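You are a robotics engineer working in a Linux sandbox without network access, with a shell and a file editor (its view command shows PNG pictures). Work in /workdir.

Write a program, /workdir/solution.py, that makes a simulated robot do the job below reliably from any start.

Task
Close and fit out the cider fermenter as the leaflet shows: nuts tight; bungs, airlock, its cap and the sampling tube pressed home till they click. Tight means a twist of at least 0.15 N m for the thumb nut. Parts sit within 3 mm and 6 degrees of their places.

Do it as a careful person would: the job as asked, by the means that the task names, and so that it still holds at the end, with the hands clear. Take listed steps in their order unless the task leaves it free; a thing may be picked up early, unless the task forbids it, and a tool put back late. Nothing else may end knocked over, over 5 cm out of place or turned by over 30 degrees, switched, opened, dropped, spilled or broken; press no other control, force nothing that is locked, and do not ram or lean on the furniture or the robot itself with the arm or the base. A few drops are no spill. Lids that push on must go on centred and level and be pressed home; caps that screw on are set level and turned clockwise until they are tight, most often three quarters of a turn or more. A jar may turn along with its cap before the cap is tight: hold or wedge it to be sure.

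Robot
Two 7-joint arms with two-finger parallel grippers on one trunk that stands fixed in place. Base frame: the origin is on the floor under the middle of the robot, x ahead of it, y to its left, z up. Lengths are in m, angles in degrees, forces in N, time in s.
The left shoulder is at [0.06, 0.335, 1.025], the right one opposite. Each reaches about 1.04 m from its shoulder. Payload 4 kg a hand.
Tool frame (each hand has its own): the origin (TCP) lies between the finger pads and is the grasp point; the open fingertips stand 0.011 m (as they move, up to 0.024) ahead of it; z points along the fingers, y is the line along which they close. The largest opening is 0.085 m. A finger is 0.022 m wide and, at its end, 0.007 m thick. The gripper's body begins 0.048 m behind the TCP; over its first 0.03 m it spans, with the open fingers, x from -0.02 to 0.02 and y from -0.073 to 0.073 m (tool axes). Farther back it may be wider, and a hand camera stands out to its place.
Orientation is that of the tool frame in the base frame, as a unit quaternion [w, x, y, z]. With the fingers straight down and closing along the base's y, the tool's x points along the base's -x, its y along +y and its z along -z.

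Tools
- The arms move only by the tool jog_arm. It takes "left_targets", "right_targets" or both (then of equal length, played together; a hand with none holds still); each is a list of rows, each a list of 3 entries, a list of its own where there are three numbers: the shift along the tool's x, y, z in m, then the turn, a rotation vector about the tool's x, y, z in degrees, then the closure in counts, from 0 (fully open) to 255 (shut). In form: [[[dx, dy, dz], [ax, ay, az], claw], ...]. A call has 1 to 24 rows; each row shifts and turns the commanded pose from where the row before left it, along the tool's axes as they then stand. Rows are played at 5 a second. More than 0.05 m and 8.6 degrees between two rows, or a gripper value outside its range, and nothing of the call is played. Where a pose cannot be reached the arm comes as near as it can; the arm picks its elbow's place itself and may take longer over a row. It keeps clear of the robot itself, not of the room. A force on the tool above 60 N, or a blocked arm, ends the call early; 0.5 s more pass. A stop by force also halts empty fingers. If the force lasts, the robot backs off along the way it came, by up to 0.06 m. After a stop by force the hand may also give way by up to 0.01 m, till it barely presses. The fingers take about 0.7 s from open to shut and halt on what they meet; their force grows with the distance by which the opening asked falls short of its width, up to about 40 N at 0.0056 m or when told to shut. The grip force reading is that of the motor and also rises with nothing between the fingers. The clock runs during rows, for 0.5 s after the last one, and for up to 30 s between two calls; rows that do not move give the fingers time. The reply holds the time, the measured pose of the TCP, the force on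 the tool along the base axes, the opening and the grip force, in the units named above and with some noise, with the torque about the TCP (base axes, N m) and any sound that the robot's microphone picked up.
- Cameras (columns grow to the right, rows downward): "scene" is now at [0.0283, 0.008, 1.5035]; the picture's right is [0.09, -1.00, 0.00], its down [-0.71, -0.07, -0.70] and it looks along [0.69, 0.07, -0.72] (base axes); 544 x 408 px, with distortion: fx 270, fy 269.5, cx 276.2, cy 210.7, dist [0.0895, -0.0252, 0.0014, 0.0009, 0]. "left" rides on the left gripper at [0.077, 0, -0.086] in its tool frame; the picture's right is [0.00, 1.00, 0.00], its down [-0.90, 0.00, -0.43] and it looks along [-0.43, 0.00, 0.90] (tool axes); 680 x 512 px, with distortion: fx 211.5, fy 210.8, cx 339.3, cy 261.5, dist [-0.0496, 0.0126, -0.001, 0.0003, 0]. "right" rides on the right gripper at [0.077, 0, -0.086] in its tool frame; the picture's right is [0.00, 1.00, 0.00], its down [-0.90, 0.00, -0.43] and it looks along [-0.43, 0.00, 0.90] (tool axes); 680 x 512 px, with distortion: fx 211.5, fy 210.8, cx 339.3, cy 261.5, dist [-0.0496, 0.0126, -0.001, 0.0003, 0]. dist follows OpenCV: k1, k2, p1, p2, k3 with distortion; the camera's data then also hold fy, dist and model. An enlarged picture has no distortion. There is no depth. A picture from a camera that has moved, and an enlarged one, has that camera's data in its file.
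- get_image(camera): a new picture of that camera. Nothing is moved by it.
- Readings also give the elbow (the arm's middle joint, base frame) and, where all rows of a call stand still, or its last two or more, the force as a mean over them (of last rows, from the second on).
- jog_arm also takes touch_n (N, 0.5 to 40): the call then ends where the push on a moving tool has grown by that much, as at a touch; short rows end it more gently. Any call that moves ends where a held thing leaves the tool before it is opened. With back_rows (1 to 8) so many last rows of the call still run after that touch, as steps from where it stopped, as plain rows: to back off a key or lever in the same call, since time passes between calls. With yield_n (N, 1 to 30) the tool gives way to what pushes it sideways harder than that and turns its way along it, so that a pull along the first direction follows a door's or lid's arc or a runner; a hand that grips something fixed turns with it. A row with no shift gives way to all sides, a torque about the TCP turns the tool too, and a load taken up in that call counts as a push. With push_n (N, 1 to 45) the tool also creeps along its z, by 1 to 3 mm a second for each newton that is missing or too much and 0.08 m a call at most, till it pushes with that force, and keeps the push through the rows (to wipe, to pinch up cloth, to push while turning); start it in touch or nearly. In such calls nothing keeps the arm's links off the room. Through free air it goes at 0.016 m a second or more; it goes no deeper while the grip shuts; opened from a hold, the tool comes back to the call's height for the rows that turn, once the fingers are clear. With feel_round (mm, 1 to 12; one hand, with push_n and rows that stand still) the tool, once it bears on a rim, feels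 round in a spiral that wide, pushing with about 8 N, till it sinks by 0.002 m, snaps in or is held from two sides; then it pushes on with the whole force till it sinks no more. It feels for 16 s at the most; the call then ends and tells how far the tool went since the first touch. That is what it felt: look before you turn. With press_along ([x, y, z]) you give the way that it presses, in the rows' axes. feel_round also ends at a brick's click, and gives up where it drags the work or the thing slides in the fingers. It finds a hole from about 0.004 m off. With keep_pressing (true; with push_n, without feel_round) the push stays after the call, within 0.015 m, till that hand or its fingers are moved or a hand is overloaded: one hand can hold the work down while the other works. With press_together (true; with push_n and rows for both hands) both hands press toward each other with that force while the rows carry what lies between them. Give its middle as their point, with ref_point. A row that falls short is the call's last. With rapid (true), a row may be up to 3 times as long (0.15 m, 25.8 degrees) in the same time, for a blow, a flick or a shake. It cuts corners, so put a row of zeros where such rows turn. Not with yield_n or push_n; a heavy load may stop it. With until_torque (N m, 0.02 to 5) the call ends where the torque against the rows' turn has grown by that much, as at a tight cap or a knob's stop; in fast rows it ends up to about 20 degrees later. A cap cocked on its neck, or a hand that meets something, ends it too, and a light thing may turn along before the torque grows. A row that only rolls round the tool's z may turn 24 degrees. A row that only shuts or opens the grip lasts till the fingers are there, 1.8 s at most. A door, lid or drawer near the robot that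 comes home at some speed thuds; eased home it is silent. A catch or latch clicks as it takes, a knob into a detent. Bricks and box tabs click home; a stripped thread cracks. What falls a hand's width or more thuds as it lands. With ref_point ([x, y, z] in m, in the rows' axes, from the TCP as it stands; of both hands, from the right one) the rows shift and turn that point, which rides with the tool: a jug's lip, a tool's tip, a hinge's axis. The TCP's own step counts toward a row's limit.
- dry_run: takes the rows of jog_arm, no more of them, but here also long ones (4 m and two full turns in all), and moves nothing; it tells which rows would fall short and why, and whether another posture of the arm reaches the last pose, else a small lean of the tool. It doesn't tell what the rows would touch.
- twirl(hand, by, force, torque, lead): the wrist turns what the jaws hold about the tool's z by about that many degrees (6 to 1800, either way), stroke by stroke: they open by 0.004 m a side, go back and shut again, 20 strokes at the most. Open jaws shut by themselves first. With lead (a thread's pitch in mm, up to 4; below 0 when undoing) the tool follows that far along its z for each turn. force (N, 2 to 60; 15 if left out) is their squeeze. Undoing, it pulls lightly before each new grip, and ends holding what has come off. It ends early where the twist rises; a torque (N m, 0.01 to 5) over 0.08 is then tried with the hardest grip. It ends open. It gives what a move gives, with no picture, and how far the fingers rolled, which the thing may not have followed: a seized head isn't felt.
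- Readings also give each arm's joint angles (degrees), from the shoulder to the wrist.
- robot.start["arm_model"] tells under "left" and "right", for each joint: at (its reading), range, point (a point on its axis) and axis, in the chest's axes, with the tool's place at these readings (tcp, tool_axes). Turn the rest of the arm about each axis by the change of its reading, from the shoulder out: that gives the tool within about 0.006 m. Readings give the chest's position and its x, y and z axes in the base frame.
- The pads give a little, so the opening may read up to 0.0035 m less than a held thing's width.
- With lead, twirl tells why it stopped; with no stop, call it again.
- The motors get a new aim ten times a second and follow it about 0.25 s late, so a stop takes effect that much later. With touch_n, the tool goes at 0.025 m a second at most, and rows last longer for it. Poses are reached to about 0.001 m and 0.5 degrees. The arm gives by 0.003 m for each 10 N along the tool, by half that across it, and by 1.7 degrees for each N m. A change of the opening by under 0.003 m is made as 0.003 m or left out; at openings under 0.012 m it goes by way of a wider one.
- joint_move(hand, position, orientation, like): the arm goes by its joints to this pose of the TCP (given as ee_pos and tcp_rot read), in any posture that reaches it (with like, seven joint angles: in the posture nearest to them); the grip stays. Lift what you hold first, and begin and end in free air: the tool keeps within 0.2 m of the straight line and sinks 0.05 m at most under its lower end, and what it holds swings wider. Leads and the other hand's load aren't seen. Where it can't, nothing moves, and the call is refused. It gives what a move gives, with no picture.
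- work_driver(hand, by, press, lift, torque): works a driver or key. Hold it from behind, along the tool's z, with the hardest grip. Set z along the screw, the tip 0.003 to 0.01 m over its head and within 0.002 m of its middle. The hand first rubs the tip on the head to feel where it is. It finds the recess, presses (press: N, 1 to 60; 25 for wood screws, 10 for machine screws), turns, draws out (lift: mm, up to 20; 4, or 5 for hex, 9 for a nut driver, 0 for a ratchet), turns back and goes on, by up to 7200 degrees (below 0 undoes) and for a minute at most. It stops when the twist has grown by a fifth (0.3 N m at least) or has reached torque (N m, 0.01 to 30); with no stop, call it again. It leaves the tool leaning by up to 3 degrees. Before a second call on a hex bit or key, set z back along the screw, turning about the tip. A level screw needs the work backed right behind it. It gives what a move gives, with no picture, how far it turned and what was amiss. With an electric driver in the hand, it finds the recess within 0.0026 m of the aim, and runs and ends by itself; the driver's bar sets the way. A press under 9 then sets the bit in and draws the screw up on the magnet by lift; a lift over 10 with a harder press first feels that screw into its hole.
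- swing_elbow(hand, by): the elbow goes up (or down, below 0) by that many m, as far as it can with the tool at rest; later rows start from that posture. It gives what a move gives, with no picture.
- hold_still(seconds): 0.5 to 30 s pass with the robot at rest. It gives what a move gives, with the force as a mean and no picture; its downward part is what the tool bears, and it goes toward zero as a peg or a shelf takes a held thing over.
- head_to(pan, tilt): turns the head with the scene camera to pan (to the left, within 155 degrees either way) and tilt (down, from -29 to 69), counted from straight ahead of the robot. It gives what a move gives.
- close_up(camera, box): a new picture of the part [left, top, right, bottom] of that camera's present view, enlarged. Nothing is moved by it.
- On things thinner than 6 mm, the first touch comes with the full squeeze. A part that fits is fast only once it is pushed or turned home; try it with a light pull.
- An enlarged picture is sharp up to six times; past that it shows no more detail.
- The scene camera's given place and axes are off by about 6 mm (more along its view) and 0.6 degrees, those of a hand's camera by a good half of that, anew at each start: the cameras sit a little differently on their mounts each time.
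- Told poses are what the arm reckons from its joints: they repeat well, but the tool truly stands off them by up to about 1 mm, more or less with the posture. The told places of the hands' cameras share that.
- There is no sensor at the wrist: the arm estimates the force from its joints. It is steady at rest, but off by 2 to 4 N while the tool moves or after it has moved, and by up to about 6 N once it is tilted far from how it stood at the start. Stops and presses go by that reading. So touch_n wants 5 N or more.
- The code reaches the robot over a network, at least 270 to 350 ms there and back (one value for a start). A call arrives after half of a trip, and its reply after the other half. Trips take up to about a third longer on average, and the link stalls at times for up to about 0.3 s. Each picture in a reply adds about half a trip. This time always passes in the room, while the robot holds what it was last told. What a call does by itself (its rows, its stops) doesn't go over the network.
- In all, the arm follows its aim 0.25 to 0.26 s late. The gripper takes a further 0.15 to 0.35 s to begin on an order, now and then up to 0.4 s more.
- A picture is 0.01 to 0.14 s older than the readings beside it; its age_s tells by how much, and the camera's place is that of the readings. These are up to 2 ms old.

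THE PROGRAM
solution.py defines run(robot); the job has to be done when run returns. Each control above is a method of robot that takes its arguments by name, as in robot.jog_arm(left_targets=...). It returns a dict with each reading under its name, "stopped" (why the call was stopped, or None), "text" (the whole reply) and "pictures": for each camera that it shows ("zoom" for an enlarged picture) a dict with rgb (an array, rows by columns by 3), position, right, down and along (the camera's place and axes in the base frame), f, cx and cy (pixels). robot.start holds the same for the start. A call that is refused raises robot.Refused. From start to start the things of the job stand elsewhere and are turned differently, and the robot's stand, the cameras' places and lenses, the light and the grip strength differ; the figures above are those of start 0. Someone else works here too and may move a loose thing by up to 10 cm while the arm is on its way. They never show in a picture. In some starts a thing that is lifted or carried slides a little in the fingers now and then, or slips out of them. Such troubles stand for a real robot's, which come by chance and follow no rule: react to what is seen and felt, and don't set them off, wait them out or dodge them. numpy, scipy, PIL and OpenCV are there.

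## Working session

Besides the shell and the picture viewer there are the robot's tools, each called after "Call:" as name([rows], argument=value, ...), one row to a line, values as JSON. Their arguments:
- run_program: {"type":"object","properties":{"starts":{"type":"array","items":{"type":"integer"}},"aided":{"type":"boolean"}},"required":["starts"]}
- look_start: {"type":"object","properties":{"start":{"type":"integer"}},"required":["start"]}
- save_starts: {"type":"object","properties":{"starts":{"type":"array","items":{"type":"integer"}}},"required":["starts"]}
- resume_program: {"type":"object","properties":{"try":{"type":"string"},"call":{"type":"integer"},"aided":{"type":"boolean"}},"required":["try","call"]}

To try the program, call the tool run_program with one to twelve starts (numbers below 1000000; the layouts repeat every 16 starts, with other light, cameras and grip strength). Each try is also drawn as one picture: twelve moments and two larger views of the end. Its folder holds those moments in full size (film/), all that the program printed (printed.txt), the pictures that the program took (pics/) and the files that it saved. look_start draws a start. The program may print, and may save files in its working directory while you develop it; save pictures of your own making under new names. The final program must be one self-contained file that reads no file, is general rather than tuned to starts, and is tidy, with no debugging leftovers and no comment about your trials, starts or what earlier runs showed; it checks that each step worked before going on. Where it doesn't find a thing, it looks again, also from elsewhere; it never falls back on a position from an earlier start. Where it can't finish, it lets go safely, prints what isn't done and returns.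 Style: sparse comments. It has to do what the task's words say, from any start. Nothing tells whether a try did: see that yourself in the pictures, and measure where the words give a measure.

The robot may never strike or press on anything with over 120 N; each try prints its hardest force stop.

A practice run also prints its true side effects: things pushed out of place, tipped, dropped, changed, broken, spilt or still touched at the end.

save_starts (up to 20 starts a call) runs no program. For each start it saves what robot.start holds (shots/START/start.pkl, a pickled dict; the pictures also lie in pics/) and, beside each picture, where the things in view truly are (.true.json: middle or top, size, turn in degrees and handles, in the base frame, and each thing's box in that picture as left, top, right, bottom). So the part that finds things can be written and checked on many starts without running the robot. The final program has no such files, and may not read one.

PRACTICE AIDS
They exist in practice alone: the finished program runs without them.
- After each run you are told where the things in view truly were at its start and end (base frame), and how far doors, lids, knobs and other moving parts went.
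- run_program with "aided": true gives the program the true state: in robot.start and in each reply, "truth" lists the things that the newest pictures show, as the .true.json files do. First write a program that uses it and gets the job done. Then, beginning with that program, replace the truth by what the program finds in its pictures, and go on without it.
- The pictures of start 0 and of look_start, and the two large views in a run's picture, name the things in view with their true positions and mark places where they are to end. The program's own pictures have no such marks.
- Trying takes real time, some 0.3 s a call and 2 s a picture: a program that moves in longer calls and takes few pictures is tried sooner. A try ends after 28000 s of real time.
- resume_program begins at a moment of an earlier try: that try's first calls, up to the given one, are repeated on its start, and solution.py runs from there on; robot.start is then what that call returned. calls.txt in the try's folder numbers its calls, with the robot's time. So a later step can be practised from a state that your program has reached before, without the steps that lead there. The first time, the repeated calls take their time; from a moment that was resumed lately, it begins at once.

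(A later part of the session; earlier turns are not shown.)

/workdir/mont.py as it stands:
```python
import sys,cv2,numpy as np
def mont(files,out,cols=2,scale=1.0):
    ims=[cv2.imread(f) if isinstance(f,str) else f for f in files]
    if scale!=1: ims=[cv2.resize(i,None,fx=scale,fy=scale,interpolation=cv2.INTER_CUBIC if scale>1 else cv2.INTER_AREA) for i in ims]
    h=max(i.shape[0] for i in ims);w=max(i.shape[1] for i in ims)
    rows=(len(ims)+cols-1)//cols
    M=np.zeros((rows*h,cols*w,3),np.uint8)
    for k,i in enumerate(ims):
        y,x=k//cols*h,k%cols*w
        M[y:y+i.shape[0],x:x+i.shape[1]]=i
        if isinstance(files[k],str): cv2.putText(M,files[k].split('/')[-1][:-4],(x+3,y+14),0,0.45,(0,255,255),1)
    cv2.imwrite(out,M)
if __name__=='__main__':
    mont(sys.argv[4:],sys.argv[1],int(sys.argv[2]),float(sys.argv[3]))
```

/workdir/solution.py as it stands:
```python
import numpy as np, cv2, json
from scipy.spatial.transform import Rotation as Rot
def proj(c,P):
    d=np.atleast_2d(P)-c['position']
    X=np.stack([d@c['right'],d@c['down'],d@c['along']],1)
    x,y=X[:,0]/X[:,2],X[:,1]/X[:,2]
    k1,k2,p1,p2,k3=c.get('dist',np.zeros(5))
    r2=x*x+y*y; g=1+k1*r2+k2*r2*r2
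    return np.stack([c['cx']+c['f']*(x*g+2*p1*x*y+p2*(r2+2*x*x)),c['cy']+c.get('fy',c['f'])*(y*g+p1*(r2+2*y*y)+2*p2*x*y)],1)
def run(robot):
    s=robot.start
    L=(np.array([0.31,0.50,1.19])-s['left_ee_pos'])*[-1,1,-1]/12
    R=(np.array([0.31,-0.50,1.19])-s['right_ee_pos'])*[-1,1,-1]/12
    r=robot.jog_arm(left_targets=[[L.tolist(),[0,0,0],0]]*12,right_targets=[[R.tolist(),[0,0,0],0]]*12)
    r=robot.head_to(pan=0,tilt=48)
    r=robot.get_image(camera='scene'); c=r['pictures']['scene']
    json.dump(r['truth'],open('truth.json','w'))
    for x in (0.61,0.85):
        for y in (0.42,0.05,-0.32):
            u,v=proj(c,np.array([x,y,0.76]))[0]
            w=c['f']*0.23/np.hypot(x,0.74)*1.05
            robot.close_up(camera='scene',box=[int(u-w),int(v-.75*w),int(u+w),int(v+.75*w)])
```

View /tmp/a.png

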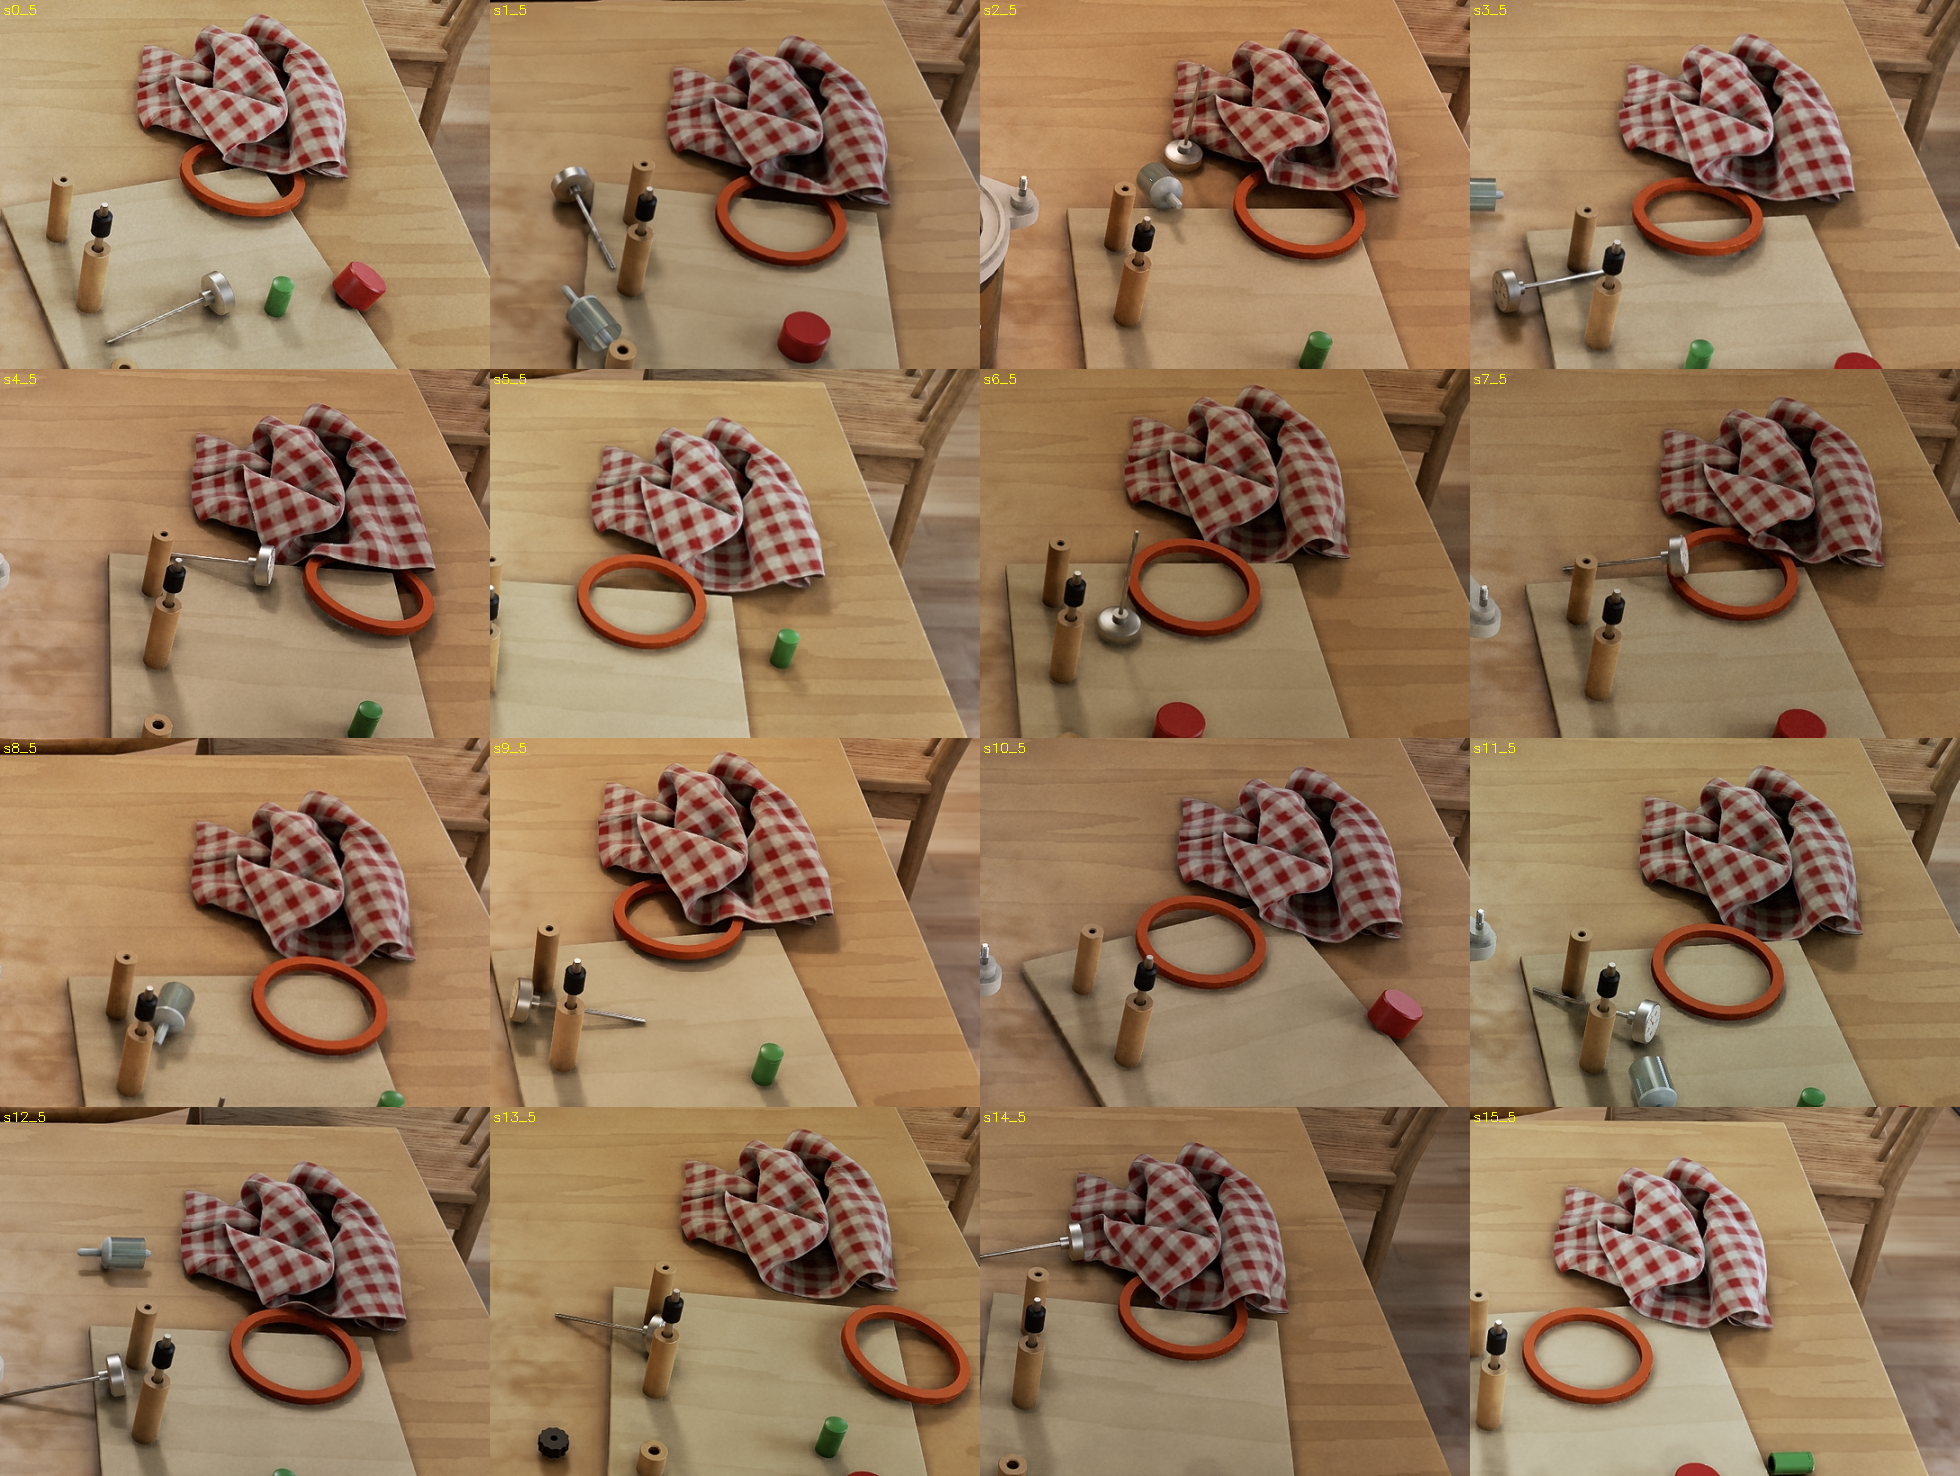

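View /tmp/b.png

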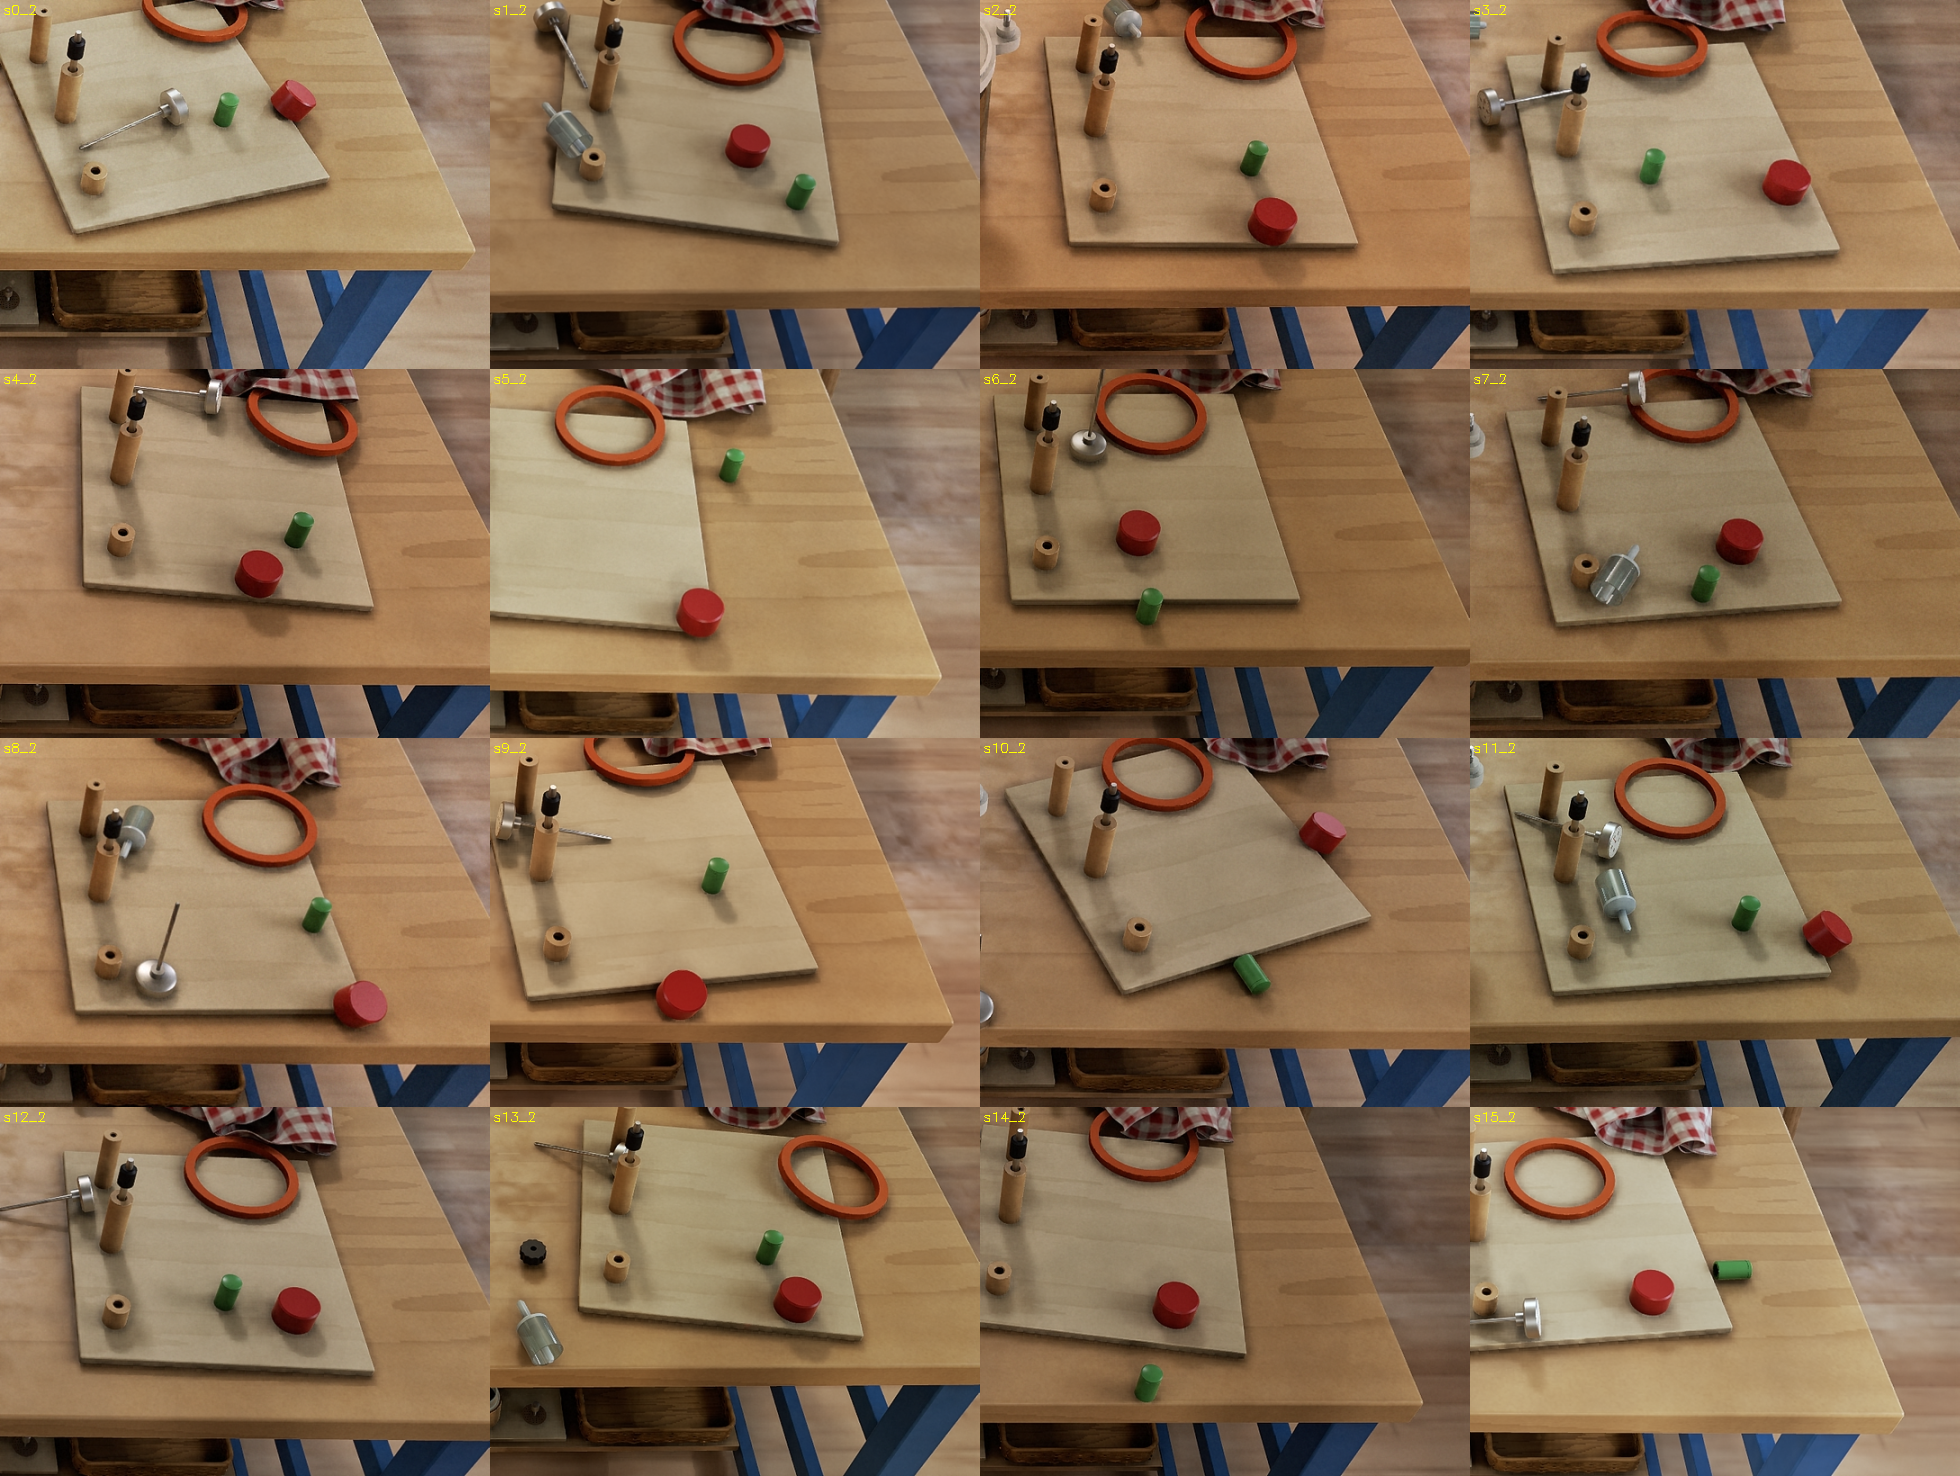

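```bash
cd /workdir; python3 mont.py /tmp/a.png 4 0.9 $(for s in $(seq 0 15); do echo sv/s${s}_0.png; done); python3 mont.py /tmp/b.png 4 0.9 $(for s in $(seq 0 15); do echo sv/s${s}_1.png; done)
```

```text
(no output)
```

View /tmp/a.png

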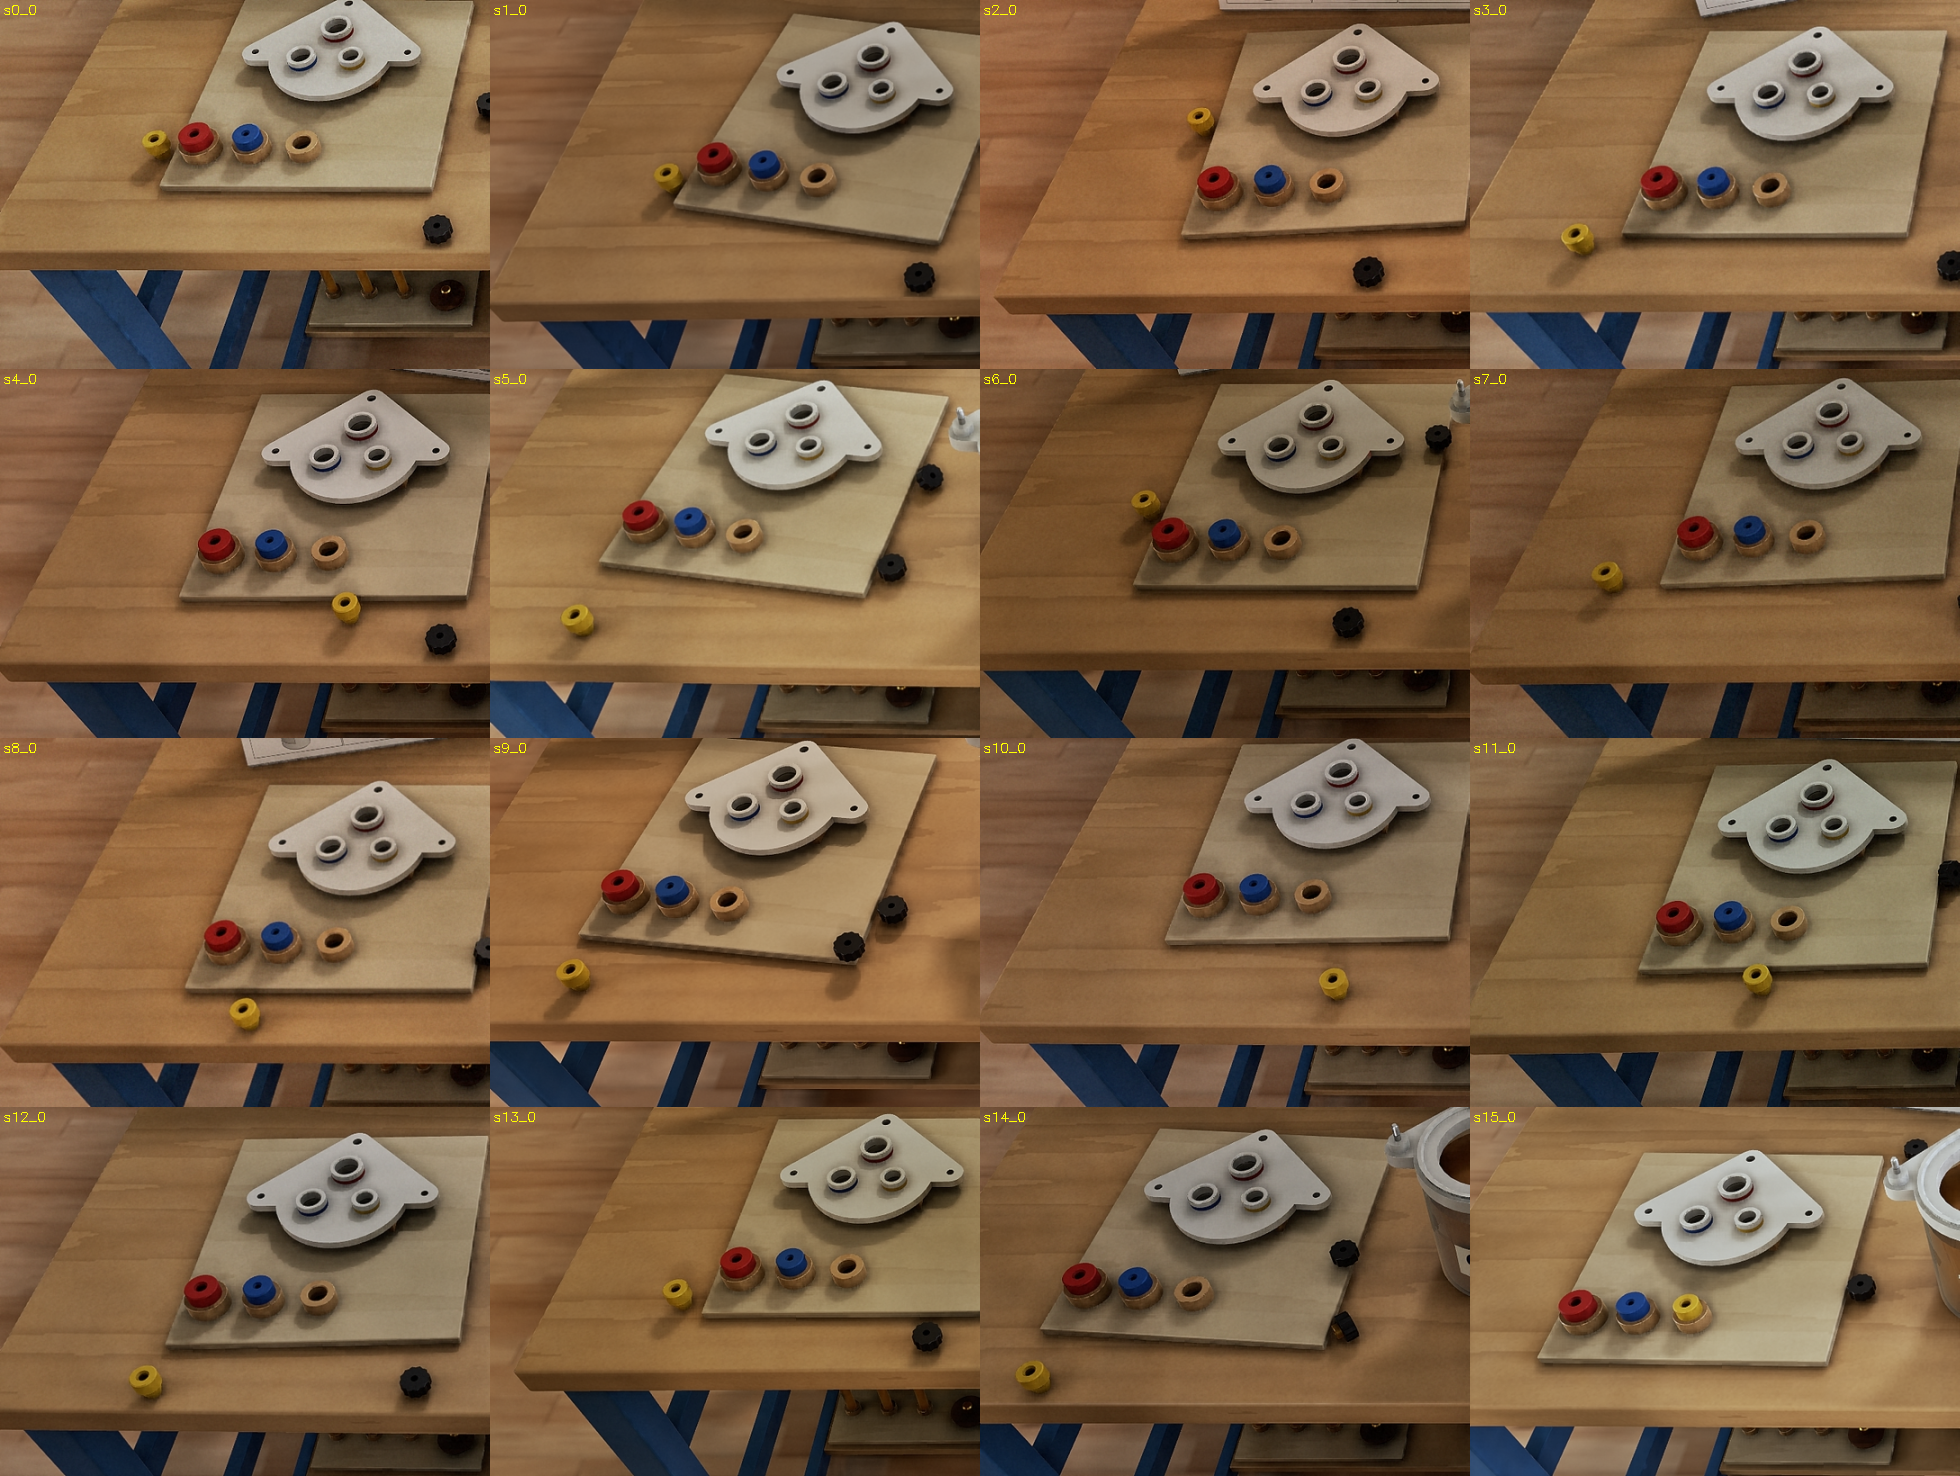

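View /tmp/b.png

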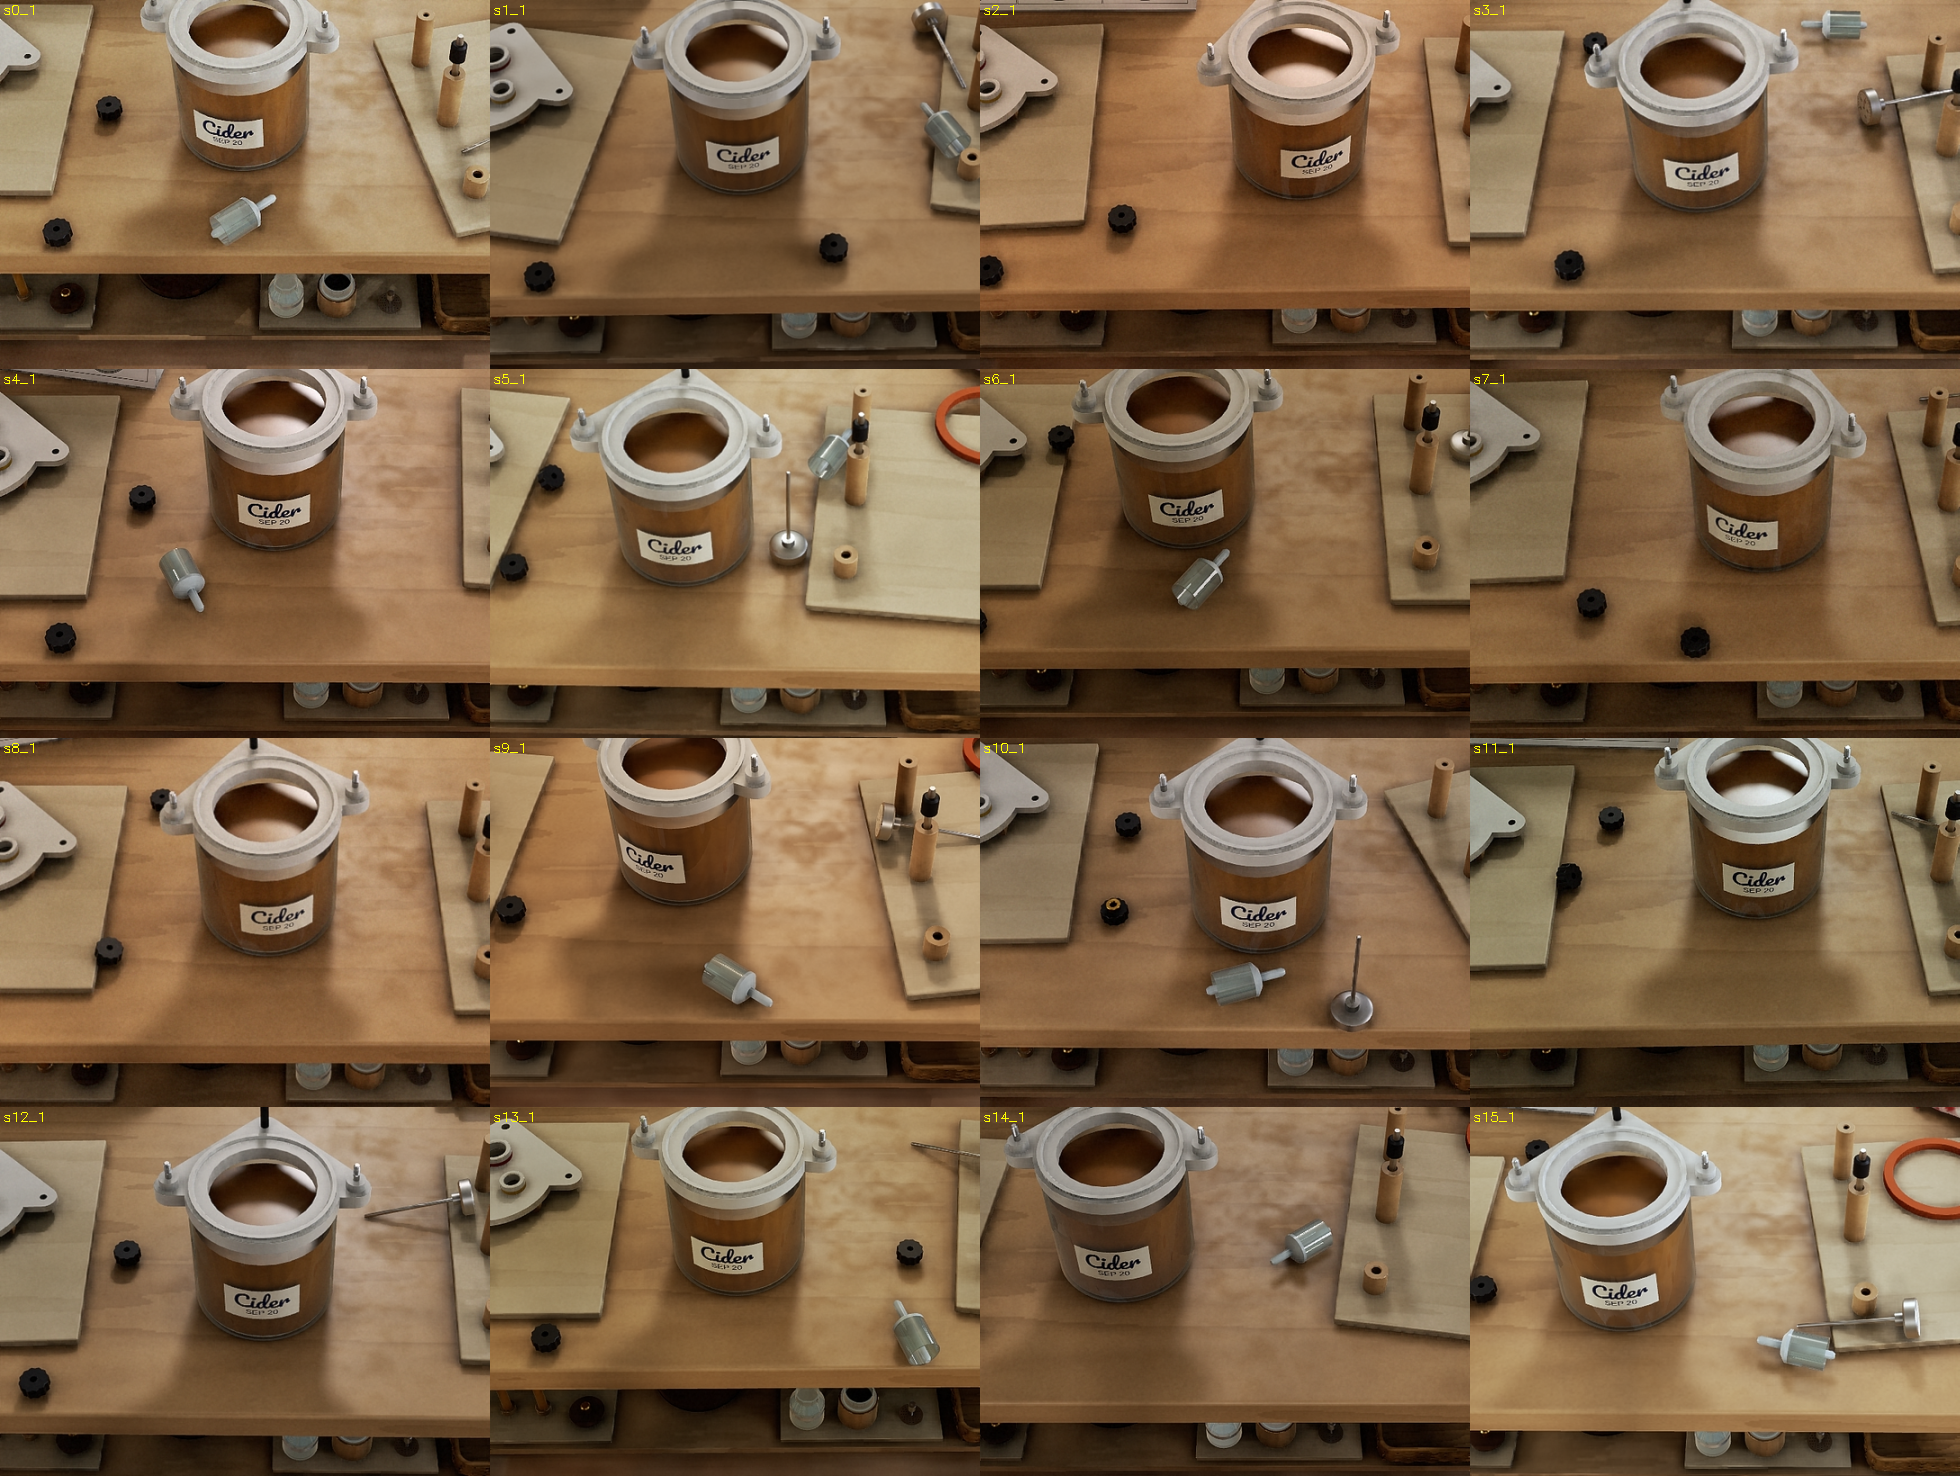

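```bash
cd /workdir
mkdir -p src; cat > src/a_base.py <<'E'
"""Closes and fits out the cider fermenter in the order of its leaflet."""
import numpy as np
import cv2
from scipy import ndimage
from scipy.spatial.transform import Rotation

UP = np.array([0.0, 0.0, 1.0])
HANDS = ("left", "right")
SIDE = {"left": 1.0, "right": -1.0}
OTHER = {"left": "right", "right": "left"}
MAX_GAP = 0.085
CAMERA_AT = np.array([0.077, 0.0, -0.086])


class Trouble(Exception):
    """A step did not work out."""


# ---------------------------------------------------------------- geometry

def unit(v):
    v = np.asarray(v, float)
    return v / np.maximum(np.linalg.norm(v, axis=-1, keepdims=True), 1e-12)


def norm(v):
    return np.linalg.norm(v, axis=-1)


def rot(axis, degrees):
    return Rotation.from_rotvec(unit(axis) * np.radians(degrees)).as_matrix()


def rotvec(R):
    return Rotation.from_matrix(R).as_rotvec()


def pose(R=np.eye(3), p=(0, 0, 0)):
    T = np.eye(4)
    T[:3, :3], T[:3, 3] = R, p
    return T


def inv(T):
    return pose(T[:3, :3].T, -T[:3, :3].T @ T[:3, 3])


def apply(T, points):
    return np.asarray(points) @ T[:3, :3].T + T[:3, 3]


def shifted(T, by):
    T = T.copy()
    T[..., :3, 3] += by
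    return T


def turned(T, R, about):
    return pose(R, about - R @ about) @ T


def angle(a, b):
    return np.degrees(np.arccos(np.clip(np.sum(unit(a) * unit(b), -1), -1, 1)))


def align(a, b):
    """The least rotation that takes direction a to direction b."""
    axis = np.cross(unit(a), unit(b))
    if norm(axis) < 1e-8:
        axis = np.cross(a, [0.6, 0.8, 0.01])
    return rot(axis, angle(a, b))


def heading(degrees):
    a = np.radians(degrees)
    return np.stack([np.cos(a), np.sin(a), np.zeros_like(a)], -1)


def azimuth(v):
    return np.degrees(np.arctan2(v[..., 1], v[..., 0]))


def tool_axes(towards, tilt):
    """Fingers tilted from straight down towards an azimuth, the camera on that side."""
    return rot(UP, towards) @ rot([0, 1, 0], -tilt) @ np.diag([1.0, -1.0, -1.0])


def between(A, B, s):
    turn = Rotation.from_rotvec(s * rotvec(A[:3, :3].T @ B[:3, :3])).as_matrix()
    return pose(A[:3, :3] @ turn, A[:3, 3] + s * (B[:3, 3] - A[:3, 3]))


# ---------------------------------------------------------------- arms

def spin(axis, a):
    R = np.zeros(np.shape(a) + (3, 3))
    i, j = (axis + 1) % 3, (axis + 2) % 3
    R[..., axis, axis] = 1
    R[..., i, i] = R[..., j, j] = np.cos(a)
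    R[..., j, i], R[..., i, j] = np.sin(a), -np.sin(a)
    return R


class Arm:
    """An ideal shoulder-elbow-wrist chain: enough to judge reach and to choose postures."""

    SWIVELS = np.radians(np.arange(-75, 76, 15.0))

    def __init__(self, hand, start):
        model = start["arm_model"][hand]
        points = np.array(model["point"])
        self.side = SIDE[hand]
        self.shoulder = np.array(start["chest position"]) + [*points[0, :2], points[1, 2]]
        self.upper, self.fore = norm(points[3] - points[1]), norm(points[5] - points[3])
        self.tool = norm(np.array(model["tcp"]) - points[5])
        self.limits = np.array(model["range"])
        self.signs = np.array([-self.side, 1, self.side, 1, self.side, 1, self.side])

    def forward(self, joints):
        """Tool pose, elbow and wrist."""
        q = np.radians(joints) * self.signs
        R = spin(2, q[0]) @ spin(1, q[1])
        elbow = self.shoulder + self.upper * R[:, 2]
        R = R @ spin(2, q[2]) @ spin(1, q[3])
        wrist = elbow + self.fore * R[:, 2]
        R = R @ spin(2, q[4]) @ spin(1, q[5]) @ spin(2, q[6] + np.pi)
        return pose(R, wrist + self.tool * R[:, 2]), elbow, wrist

    def slack(self, T):
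        """How much farther the arm could stretch at these poses."""
        wrist = T[..., :3, 3] - self.tool * T[..., :3, 2]
        return self.upper + self.fore - norm(wrist - self.shoulder)

    def solve(self, T):
        """Best joint angles for each pose, and their cost (infinite if out of reach)."""
        T = np.reshape(T, (-1, 1, 4, 4))
        wrist = T[..., :3, 3] - self.tool * T[..., :3, 2] - self.shoulder
        span = norm(wrist)[..., None]
        d = wrist / span
        reach = np.minimum(span, self.upper + self.fore - 1e-4)
        along = (self.upper ** 2 - self.fore ** 2 + reach ** 2) / (2 * reach)
        high = unit(UP - d * d[..., 2:])
        swivel = self.SWIVELS[None, :, None]
        out = np.cos(swivel) * high + np.sin(swivel) * self.side * np.cross(high, d)
        elbow = along * d + np.sqrt(np.maximum(self.upper ** 2 - along ** 2, 0)) * out
        u, f = unit(elbow), unit(reach * d - elbow)
        q1, q2 = np.arctan2(u[..., 1], u[..., 0]), np.arccos(u[..., 2])
        R = spin(2, q1) @ spin(1, q2)
        f = np.einsum("...ji,...j->...i", R, f)
        q3, q4 = np.arctan2(f[..., 1], f[..., 0]), np.arccos(np.clip(f[..., 2], -1, 1))
        W = np.swapaxes(R @ spin(2, q3) @ spin(1, q4), -1, -2) @ T[..., :3, :3]
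        q5, q6 = np.arctan2(W[..., 1, 2], W[..., 0, 2]), np.arccos(np.clip(W[..., 2, 2], -1, 1))
        q7 = np.arctan2(W[..., 2, 1], -W[..., 2, 0]) - np.pi
        q = np.degrees(np.stack([q1, q2, q3, q4, q5, q6, q7], -1))
        q = np.concatenate([q, q * [1, 1, 1, 1, 1, -1, 1] + [0, 0, 0, 0, 180, 0, 180]], 1)
        q = (q * self.signs + 180) % 360 - 180
        margin = np.minimum(q - self.limits[:, 0], self.limits[:, 1] - q)
        cost = (np.maximum(1 - margin / [40, 20, 40, 15, 40, 15, 40], 0) ** 2).sum(-1) * 2
        cost += np.tile((np.degrees(self.SWIVELS) - 15) / 90, 2) ** 2
        cost += ((q[..., 4] / 180) ** 2 + (q[..., 6] / 180) ** 2) * 0.5
        cost += np.maximum(1 - np.abs(q[..., 5]) / 25, 0) + 0.3 * (q[..., 5] < 0)
        cost[(margin.min(-1) < 1.5) | (span[..., 0] > self.upper + self.fore - 0.001)] = np.inf
        best, rows = cost.argmin(1), np.arange(len(q))
        return q[rows, best], cost[rows, best]
E
cat > t_kin.py <<'E'
import pickle
exec(open('src/a_base.py').read())
for s in (0,5):
    st=pickle.load(open(f'shots/{s}/start.pkl','rb'))
    for h in HANDS:
        a=Arm(h,st); T,e,w=a.forward(st[h+'_joint angles'])
        print(a.upper,a.fore,a.tool,T.round(3)[:3].tolist(),st[h+'_ee_pos'],e.round(3))
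        T=pose(tool_axes(-20*SIDE[h],40),[0.7,0.05,0.93]); q,c=a.solve(T); print(q.round(1),c,np.abs(a.forward(q[0])[0]-T).max(),a.forward(q[0])[1])
import json
for s in range(16):
    j=[t for t in json.load(open(f'sv/s{s}_truth.json')) if t['name']=='cider fermenter'][0]
    R=rot(UP,j['yaw']); c=np.array(j['centre'])-R[:,1]*0.015
    out=[]
    for sg in (-1,1):
        p=c+sg*0.084*R[:,0]; p[2]=0.915
        out.append([round(float(Arm(h,st).slack(pose(tool_axes(0,0),p))),3) for h in HANDS])
    print(s,out)
E
python3 t_kin.py
```

```text
0.4207318623541602 0.31439028292871907 0.30950003231017603 [[-1.0, 0.001, -0.001, 0.415], [0.001, 1.0, 0.001, 0.207], [0.001, 0.001, -1.0, 1.092]] [0.4106, 0.2068, 1.093] [0.128 0.328 1.44 ]
[[ -0.8  43.8 -44.   91.2  76.7  31.3 -64.8]] [0.18351538] 7.771561172376096e-16 [0.35134685 0.3341505  1.32830199]
0.42078805829063165 0.3145067407862667 0.30950016155084636 [[-1.0, -0.0, 0.0, 0.439], [-0.0, 1.0, 0.0, -0.157], [-0.0, 0.0, -1.0, 1.103]] [0.4317, -0.1583, 1.1048] [ 0.177 -0.331  1.429]
[[ 22.8  44.  -21.2  79.8  55.6  28.1 -56.8]] [0.09745744] 8.326672684688674e-16 [ 0.32935044 -0.21657818  1.32756128]
0.4207955441779297 0.3143909667913504 0.30950027463638863 [[-1.0, -0.0, -0.0, 0.376], [-0.0, 1.0, -0.001, 0.275], [0.0, -0.001, -1.0, 1.123]] [0.3773, 0.2623, 1.1287] [0.173 0.511 1.388]
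[[ -0.8  43.8 -44.   91.2  76.8  31.3 -64.9]] [0.18380849] 4.440892098500626e-16 [0.3514563  0.33409736 1.3284846 ]
0.4208269715690761 0.3144572784974137 0.3095020678444653 [[-1.0, -0.003, -0.002, 0.442], [-0.003, 1.0, 0.003, -0.151], [0.002, 0.003, -1.0, 1.055]] [0.4333, -0.153, 1.0574] [ 0.199 -0.342  1.422]
[[ 22.8  44.  -21.1  79.8  55.7  28.  -56.8]] [0.09762602] 4.440892098500626e-16 [ 0.32947084 -0.21653758  1.32765563]
0 [[0.012, -0.108], [-0.02, 0.0]]
1 [[0.06, -0.052], [-0.018, 0.021]]
2 [[0.062, 0.003], [-0.05, 0.039]]
3 [[0.098, -0.051], [0.02, 0.026]]
4 [[0.037, -0.057], [-0.034, 0.021]]
5 [[0.092, -0.083], [0.042, 0.018]]
6 [[0.076, -0.083], [0.006, -0.003]]
7 [[0.033, -0.043], [0.004, 0.074]]
8 [[0.078, -0.026], [-0.017, 0.031]]
9 [[0.024, -0.134], [0.038, 0.005]]
10 [[0.077, -0.02], [0.002, 0.062]]
11 [[0.031, -0.039], [-0.045, 0.035]]
12 [[0.077, -0.02], [0.002, 0.062]]
13 [[0.031, -0.091], [-0.013, 0.01]]
14 [[0.08, -0.121], [0.036, -0.019]]
15 [[0.105, -0.089], [0.046, 0.003]]
```

```bash
cd /workdir; cat > src/x_rig0.py <<'E'
import json, os, time
class Rig:
    def __init__(s, robot):
        s.robot=robot; s.state=robot.start; s.arms={h:Arm(h,robot.start) for h in HANDS}; s.claw={h:0 for h in HANDS}; s.n=0
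    def call(s,name,**kw):
        r=getattr(s.robot,name)(**kw)
        if 'left_ee_pos' in r: s.state=r
        return r
    def tool(s,h):
        w,x,y,z=s.state[h+'_tcp_rot']
        return pose(Rotation.from_quat([x,y,z,w]).as_matrix(),s.state[h+'_ee_pos'])
    def rows(s,h,path,claw=None,step=0.045):
        if claw is not None: s.claw[h]=claw
        A=s.tool(h); rows=[]
        for B in path:
            D=inv(A)@B
            n=int(max(norm(D[:3,3])/step,np.degrees(norm(rotvec(D[:3,:3])))/8))+1
            P=A
            for k in range(1,n+1):
                Q=between(A,B,k/n); D=inv(P)@Q; P=Q
                rows.append([D[:3,3].tolist(),np.degrees(rotvec(D[:3,:3])).tolist(),s.claw[h]])
            A=B
        return rows
    def jog(s,h,path,claw=None,step=0.045,**kw):
        rows=s.rows(h,path,claw,step)
        for i in range(0,len(rows),24):
            r=s.call('jog_arm',**{h+'_targets':rows[i:i+24]},**kw)
            if r['stopped']: break
        return r
    def jm(s,h,T):
        q,c=s.arms[h].solve(T)
        x,y,z,w=Rotation.from_matrix(T[:3,:3]).as_quat()
        t=s.state['time']
        r=s.call('joint_move',hand=h,position=T[:3,3].tolist(),orientation=[w,x,y,z],like=q[0].tolist())
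        print('jm',h,T[:3,3].round(3),q[0].round(0),c.round(2),'->',r[h+'_joint angles'],'err',(s.tool(h)[:3,3]-T[:3,3]).round(4),round(r['time']-t,1),r['stopped'])
        return r
def proj(c,P):
    d=np.atleast_2d(P)-c['position']
    X=np.stack([d@c['right'],d@c['down'],d@c['along']],1)
    x,y=X[:,0]/X[:,2],X[:,1]/X[:,2]
    k1,k2,p1,p2,k3=c.get('dist',np.zeros(5))
    r2=x*x+y*y; g=1+k1*r2+k2*r2*r2
    return np.stack([c['cx']+c['f']*(x*g+2*p1*x*y+p2*(r2+2*x*x)),c['cy']+c.get('fy',c['f'])*(y*g+p1*(r2+2*y*y)+2*p2*x*y)],1)
def save(name,p):
    cv2.imwrite(name+'.png',p['rgb'][:,:,::-1])
    json.dump({k:(v.tolist() if hasattr(v,'tolist') else v) for k,v in p.items() if k!='rgb'},open(name+'.json','w'))
def look(g,h,P,az,tilt,dist,half,name,extra=()):
    R=tool_axes(az,tilt+25.5+12)
    d=-tool_axes(az,tilt)[:,2]
    T=pose(R,P+d*dist-R@CAMERA_AT)
    try: g.jm(h,T)
    except g.robot.Refused as e:
        print('refused',name,e); return
    c=dict(g.robot.start['pictures'][h]); T=g.tool(h)
    c['position']=apply(T,CAMERA_AT); c['right']=T[:3,1]; c['down']=T[:3,:3]@[-0.9023,0,-0.431]; c['along']=T[:3,:3]@[-0.431,0,0.9023]
    for k,(Q,hh) in enumerate([(P,half)]+list(extra)):
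        u,v=proj(c,Q)[0]; w=c['f']*hh/np.linalg.norm(Q-c['position'])
        try: r=g.call('close_up',camera=h,box=[int(u-w*1.33),int(v-w),int(u+w*1.33),int(v+w)])
        except g.robot.Refused as e:
            print('refused',name,e); continue
        save(f'{name}_{k}',r['pictures']['zoom'])
E
cat > src/x_geo.py <<'E'
def run(robot):
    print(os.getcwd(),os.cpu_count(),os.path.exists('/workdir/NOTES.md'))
    g=Rig(robot); t0=time.time()
    g.jog('left',[pose(g.tool('left')[:3,:3],[0.35,0.45,1.19])]); g.jog('right',[pose(g.tool('right')[:3,:3],[0.35,-0.45,1.19])])
    r=g.call('get_image',camera='scene')
    tr={t['name']:t for t in r['truth']}
    json.dump(r['truth'],open('truth.json','w'))
    C=lambda n:np.array(tr[n]['centre'])
    R=rot(UP,tr['cider fermenter']['yaw']); J=C('cider fermenter')-R[:,1]*0.015; J[2]=0.89
    ex=[(J+sg*0.084*R[:,0],0.02) for sg in (-1,1)]+[(J+0.085*R[:,1],0.025)]
    for k,(az,ti) in enumerate([(-20,0),(-60,40),(-10,45),(-10,68)]):
        look(g,'left',J,az,ti,0.24,0.10,f'jarL{k}',ex+[(J+0.055*heading(az+90),0.025)])
    L=C('fermenter lid')
    for k,(az,ti) in enumerate([(0,0),(-40,40),(10,50)]):
        look(g,'left',L,az,ti,0.24,0.10,f'lid{k}',[(L+[-0.015,0,0],0.045)])
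    for k,(az,ti) in enumerate([(0,0),(10,45)]):
        look(g,'left',C('blue bung'),az,ti,0.17,0.06,f'bungs{k}',[(C(n+' bung'),0.022) for n in ('red','blue','yellow')])
    for i,t in enumerate([t for t in r['truth'] if t['name']=='thumb nut']):
        if t['centre'][0]<0.7:
            for k,(az,ti) in enumerate([(-30,0),(-50,48)]):
                look(g,'left',np.array(t['centre']),az,ti,0.17,0.02,f'nut{i}{k}')
    g.jm('left',pose(tool_axes(0,30),[0.5,0.5,1.1]))
    for n in ['thermometer','airlock body','airlock bell','airlock cap','sampling tube','seal ring']:
        for k,(az,ti) in enumerate([(10,0),(0,45)]):
            s=max(tr[n]['size'])
            look(g,'right',C(n),az,ti,0.21 if s>0.07 else 0.17,s*0.55+0.003,n.split()[-1]+str(k))
    print(time.time()-t0)
E
cat src/a_base.py src/x_rig0.py src/x_geo.py > solution.py
```

```text
(no output)
```

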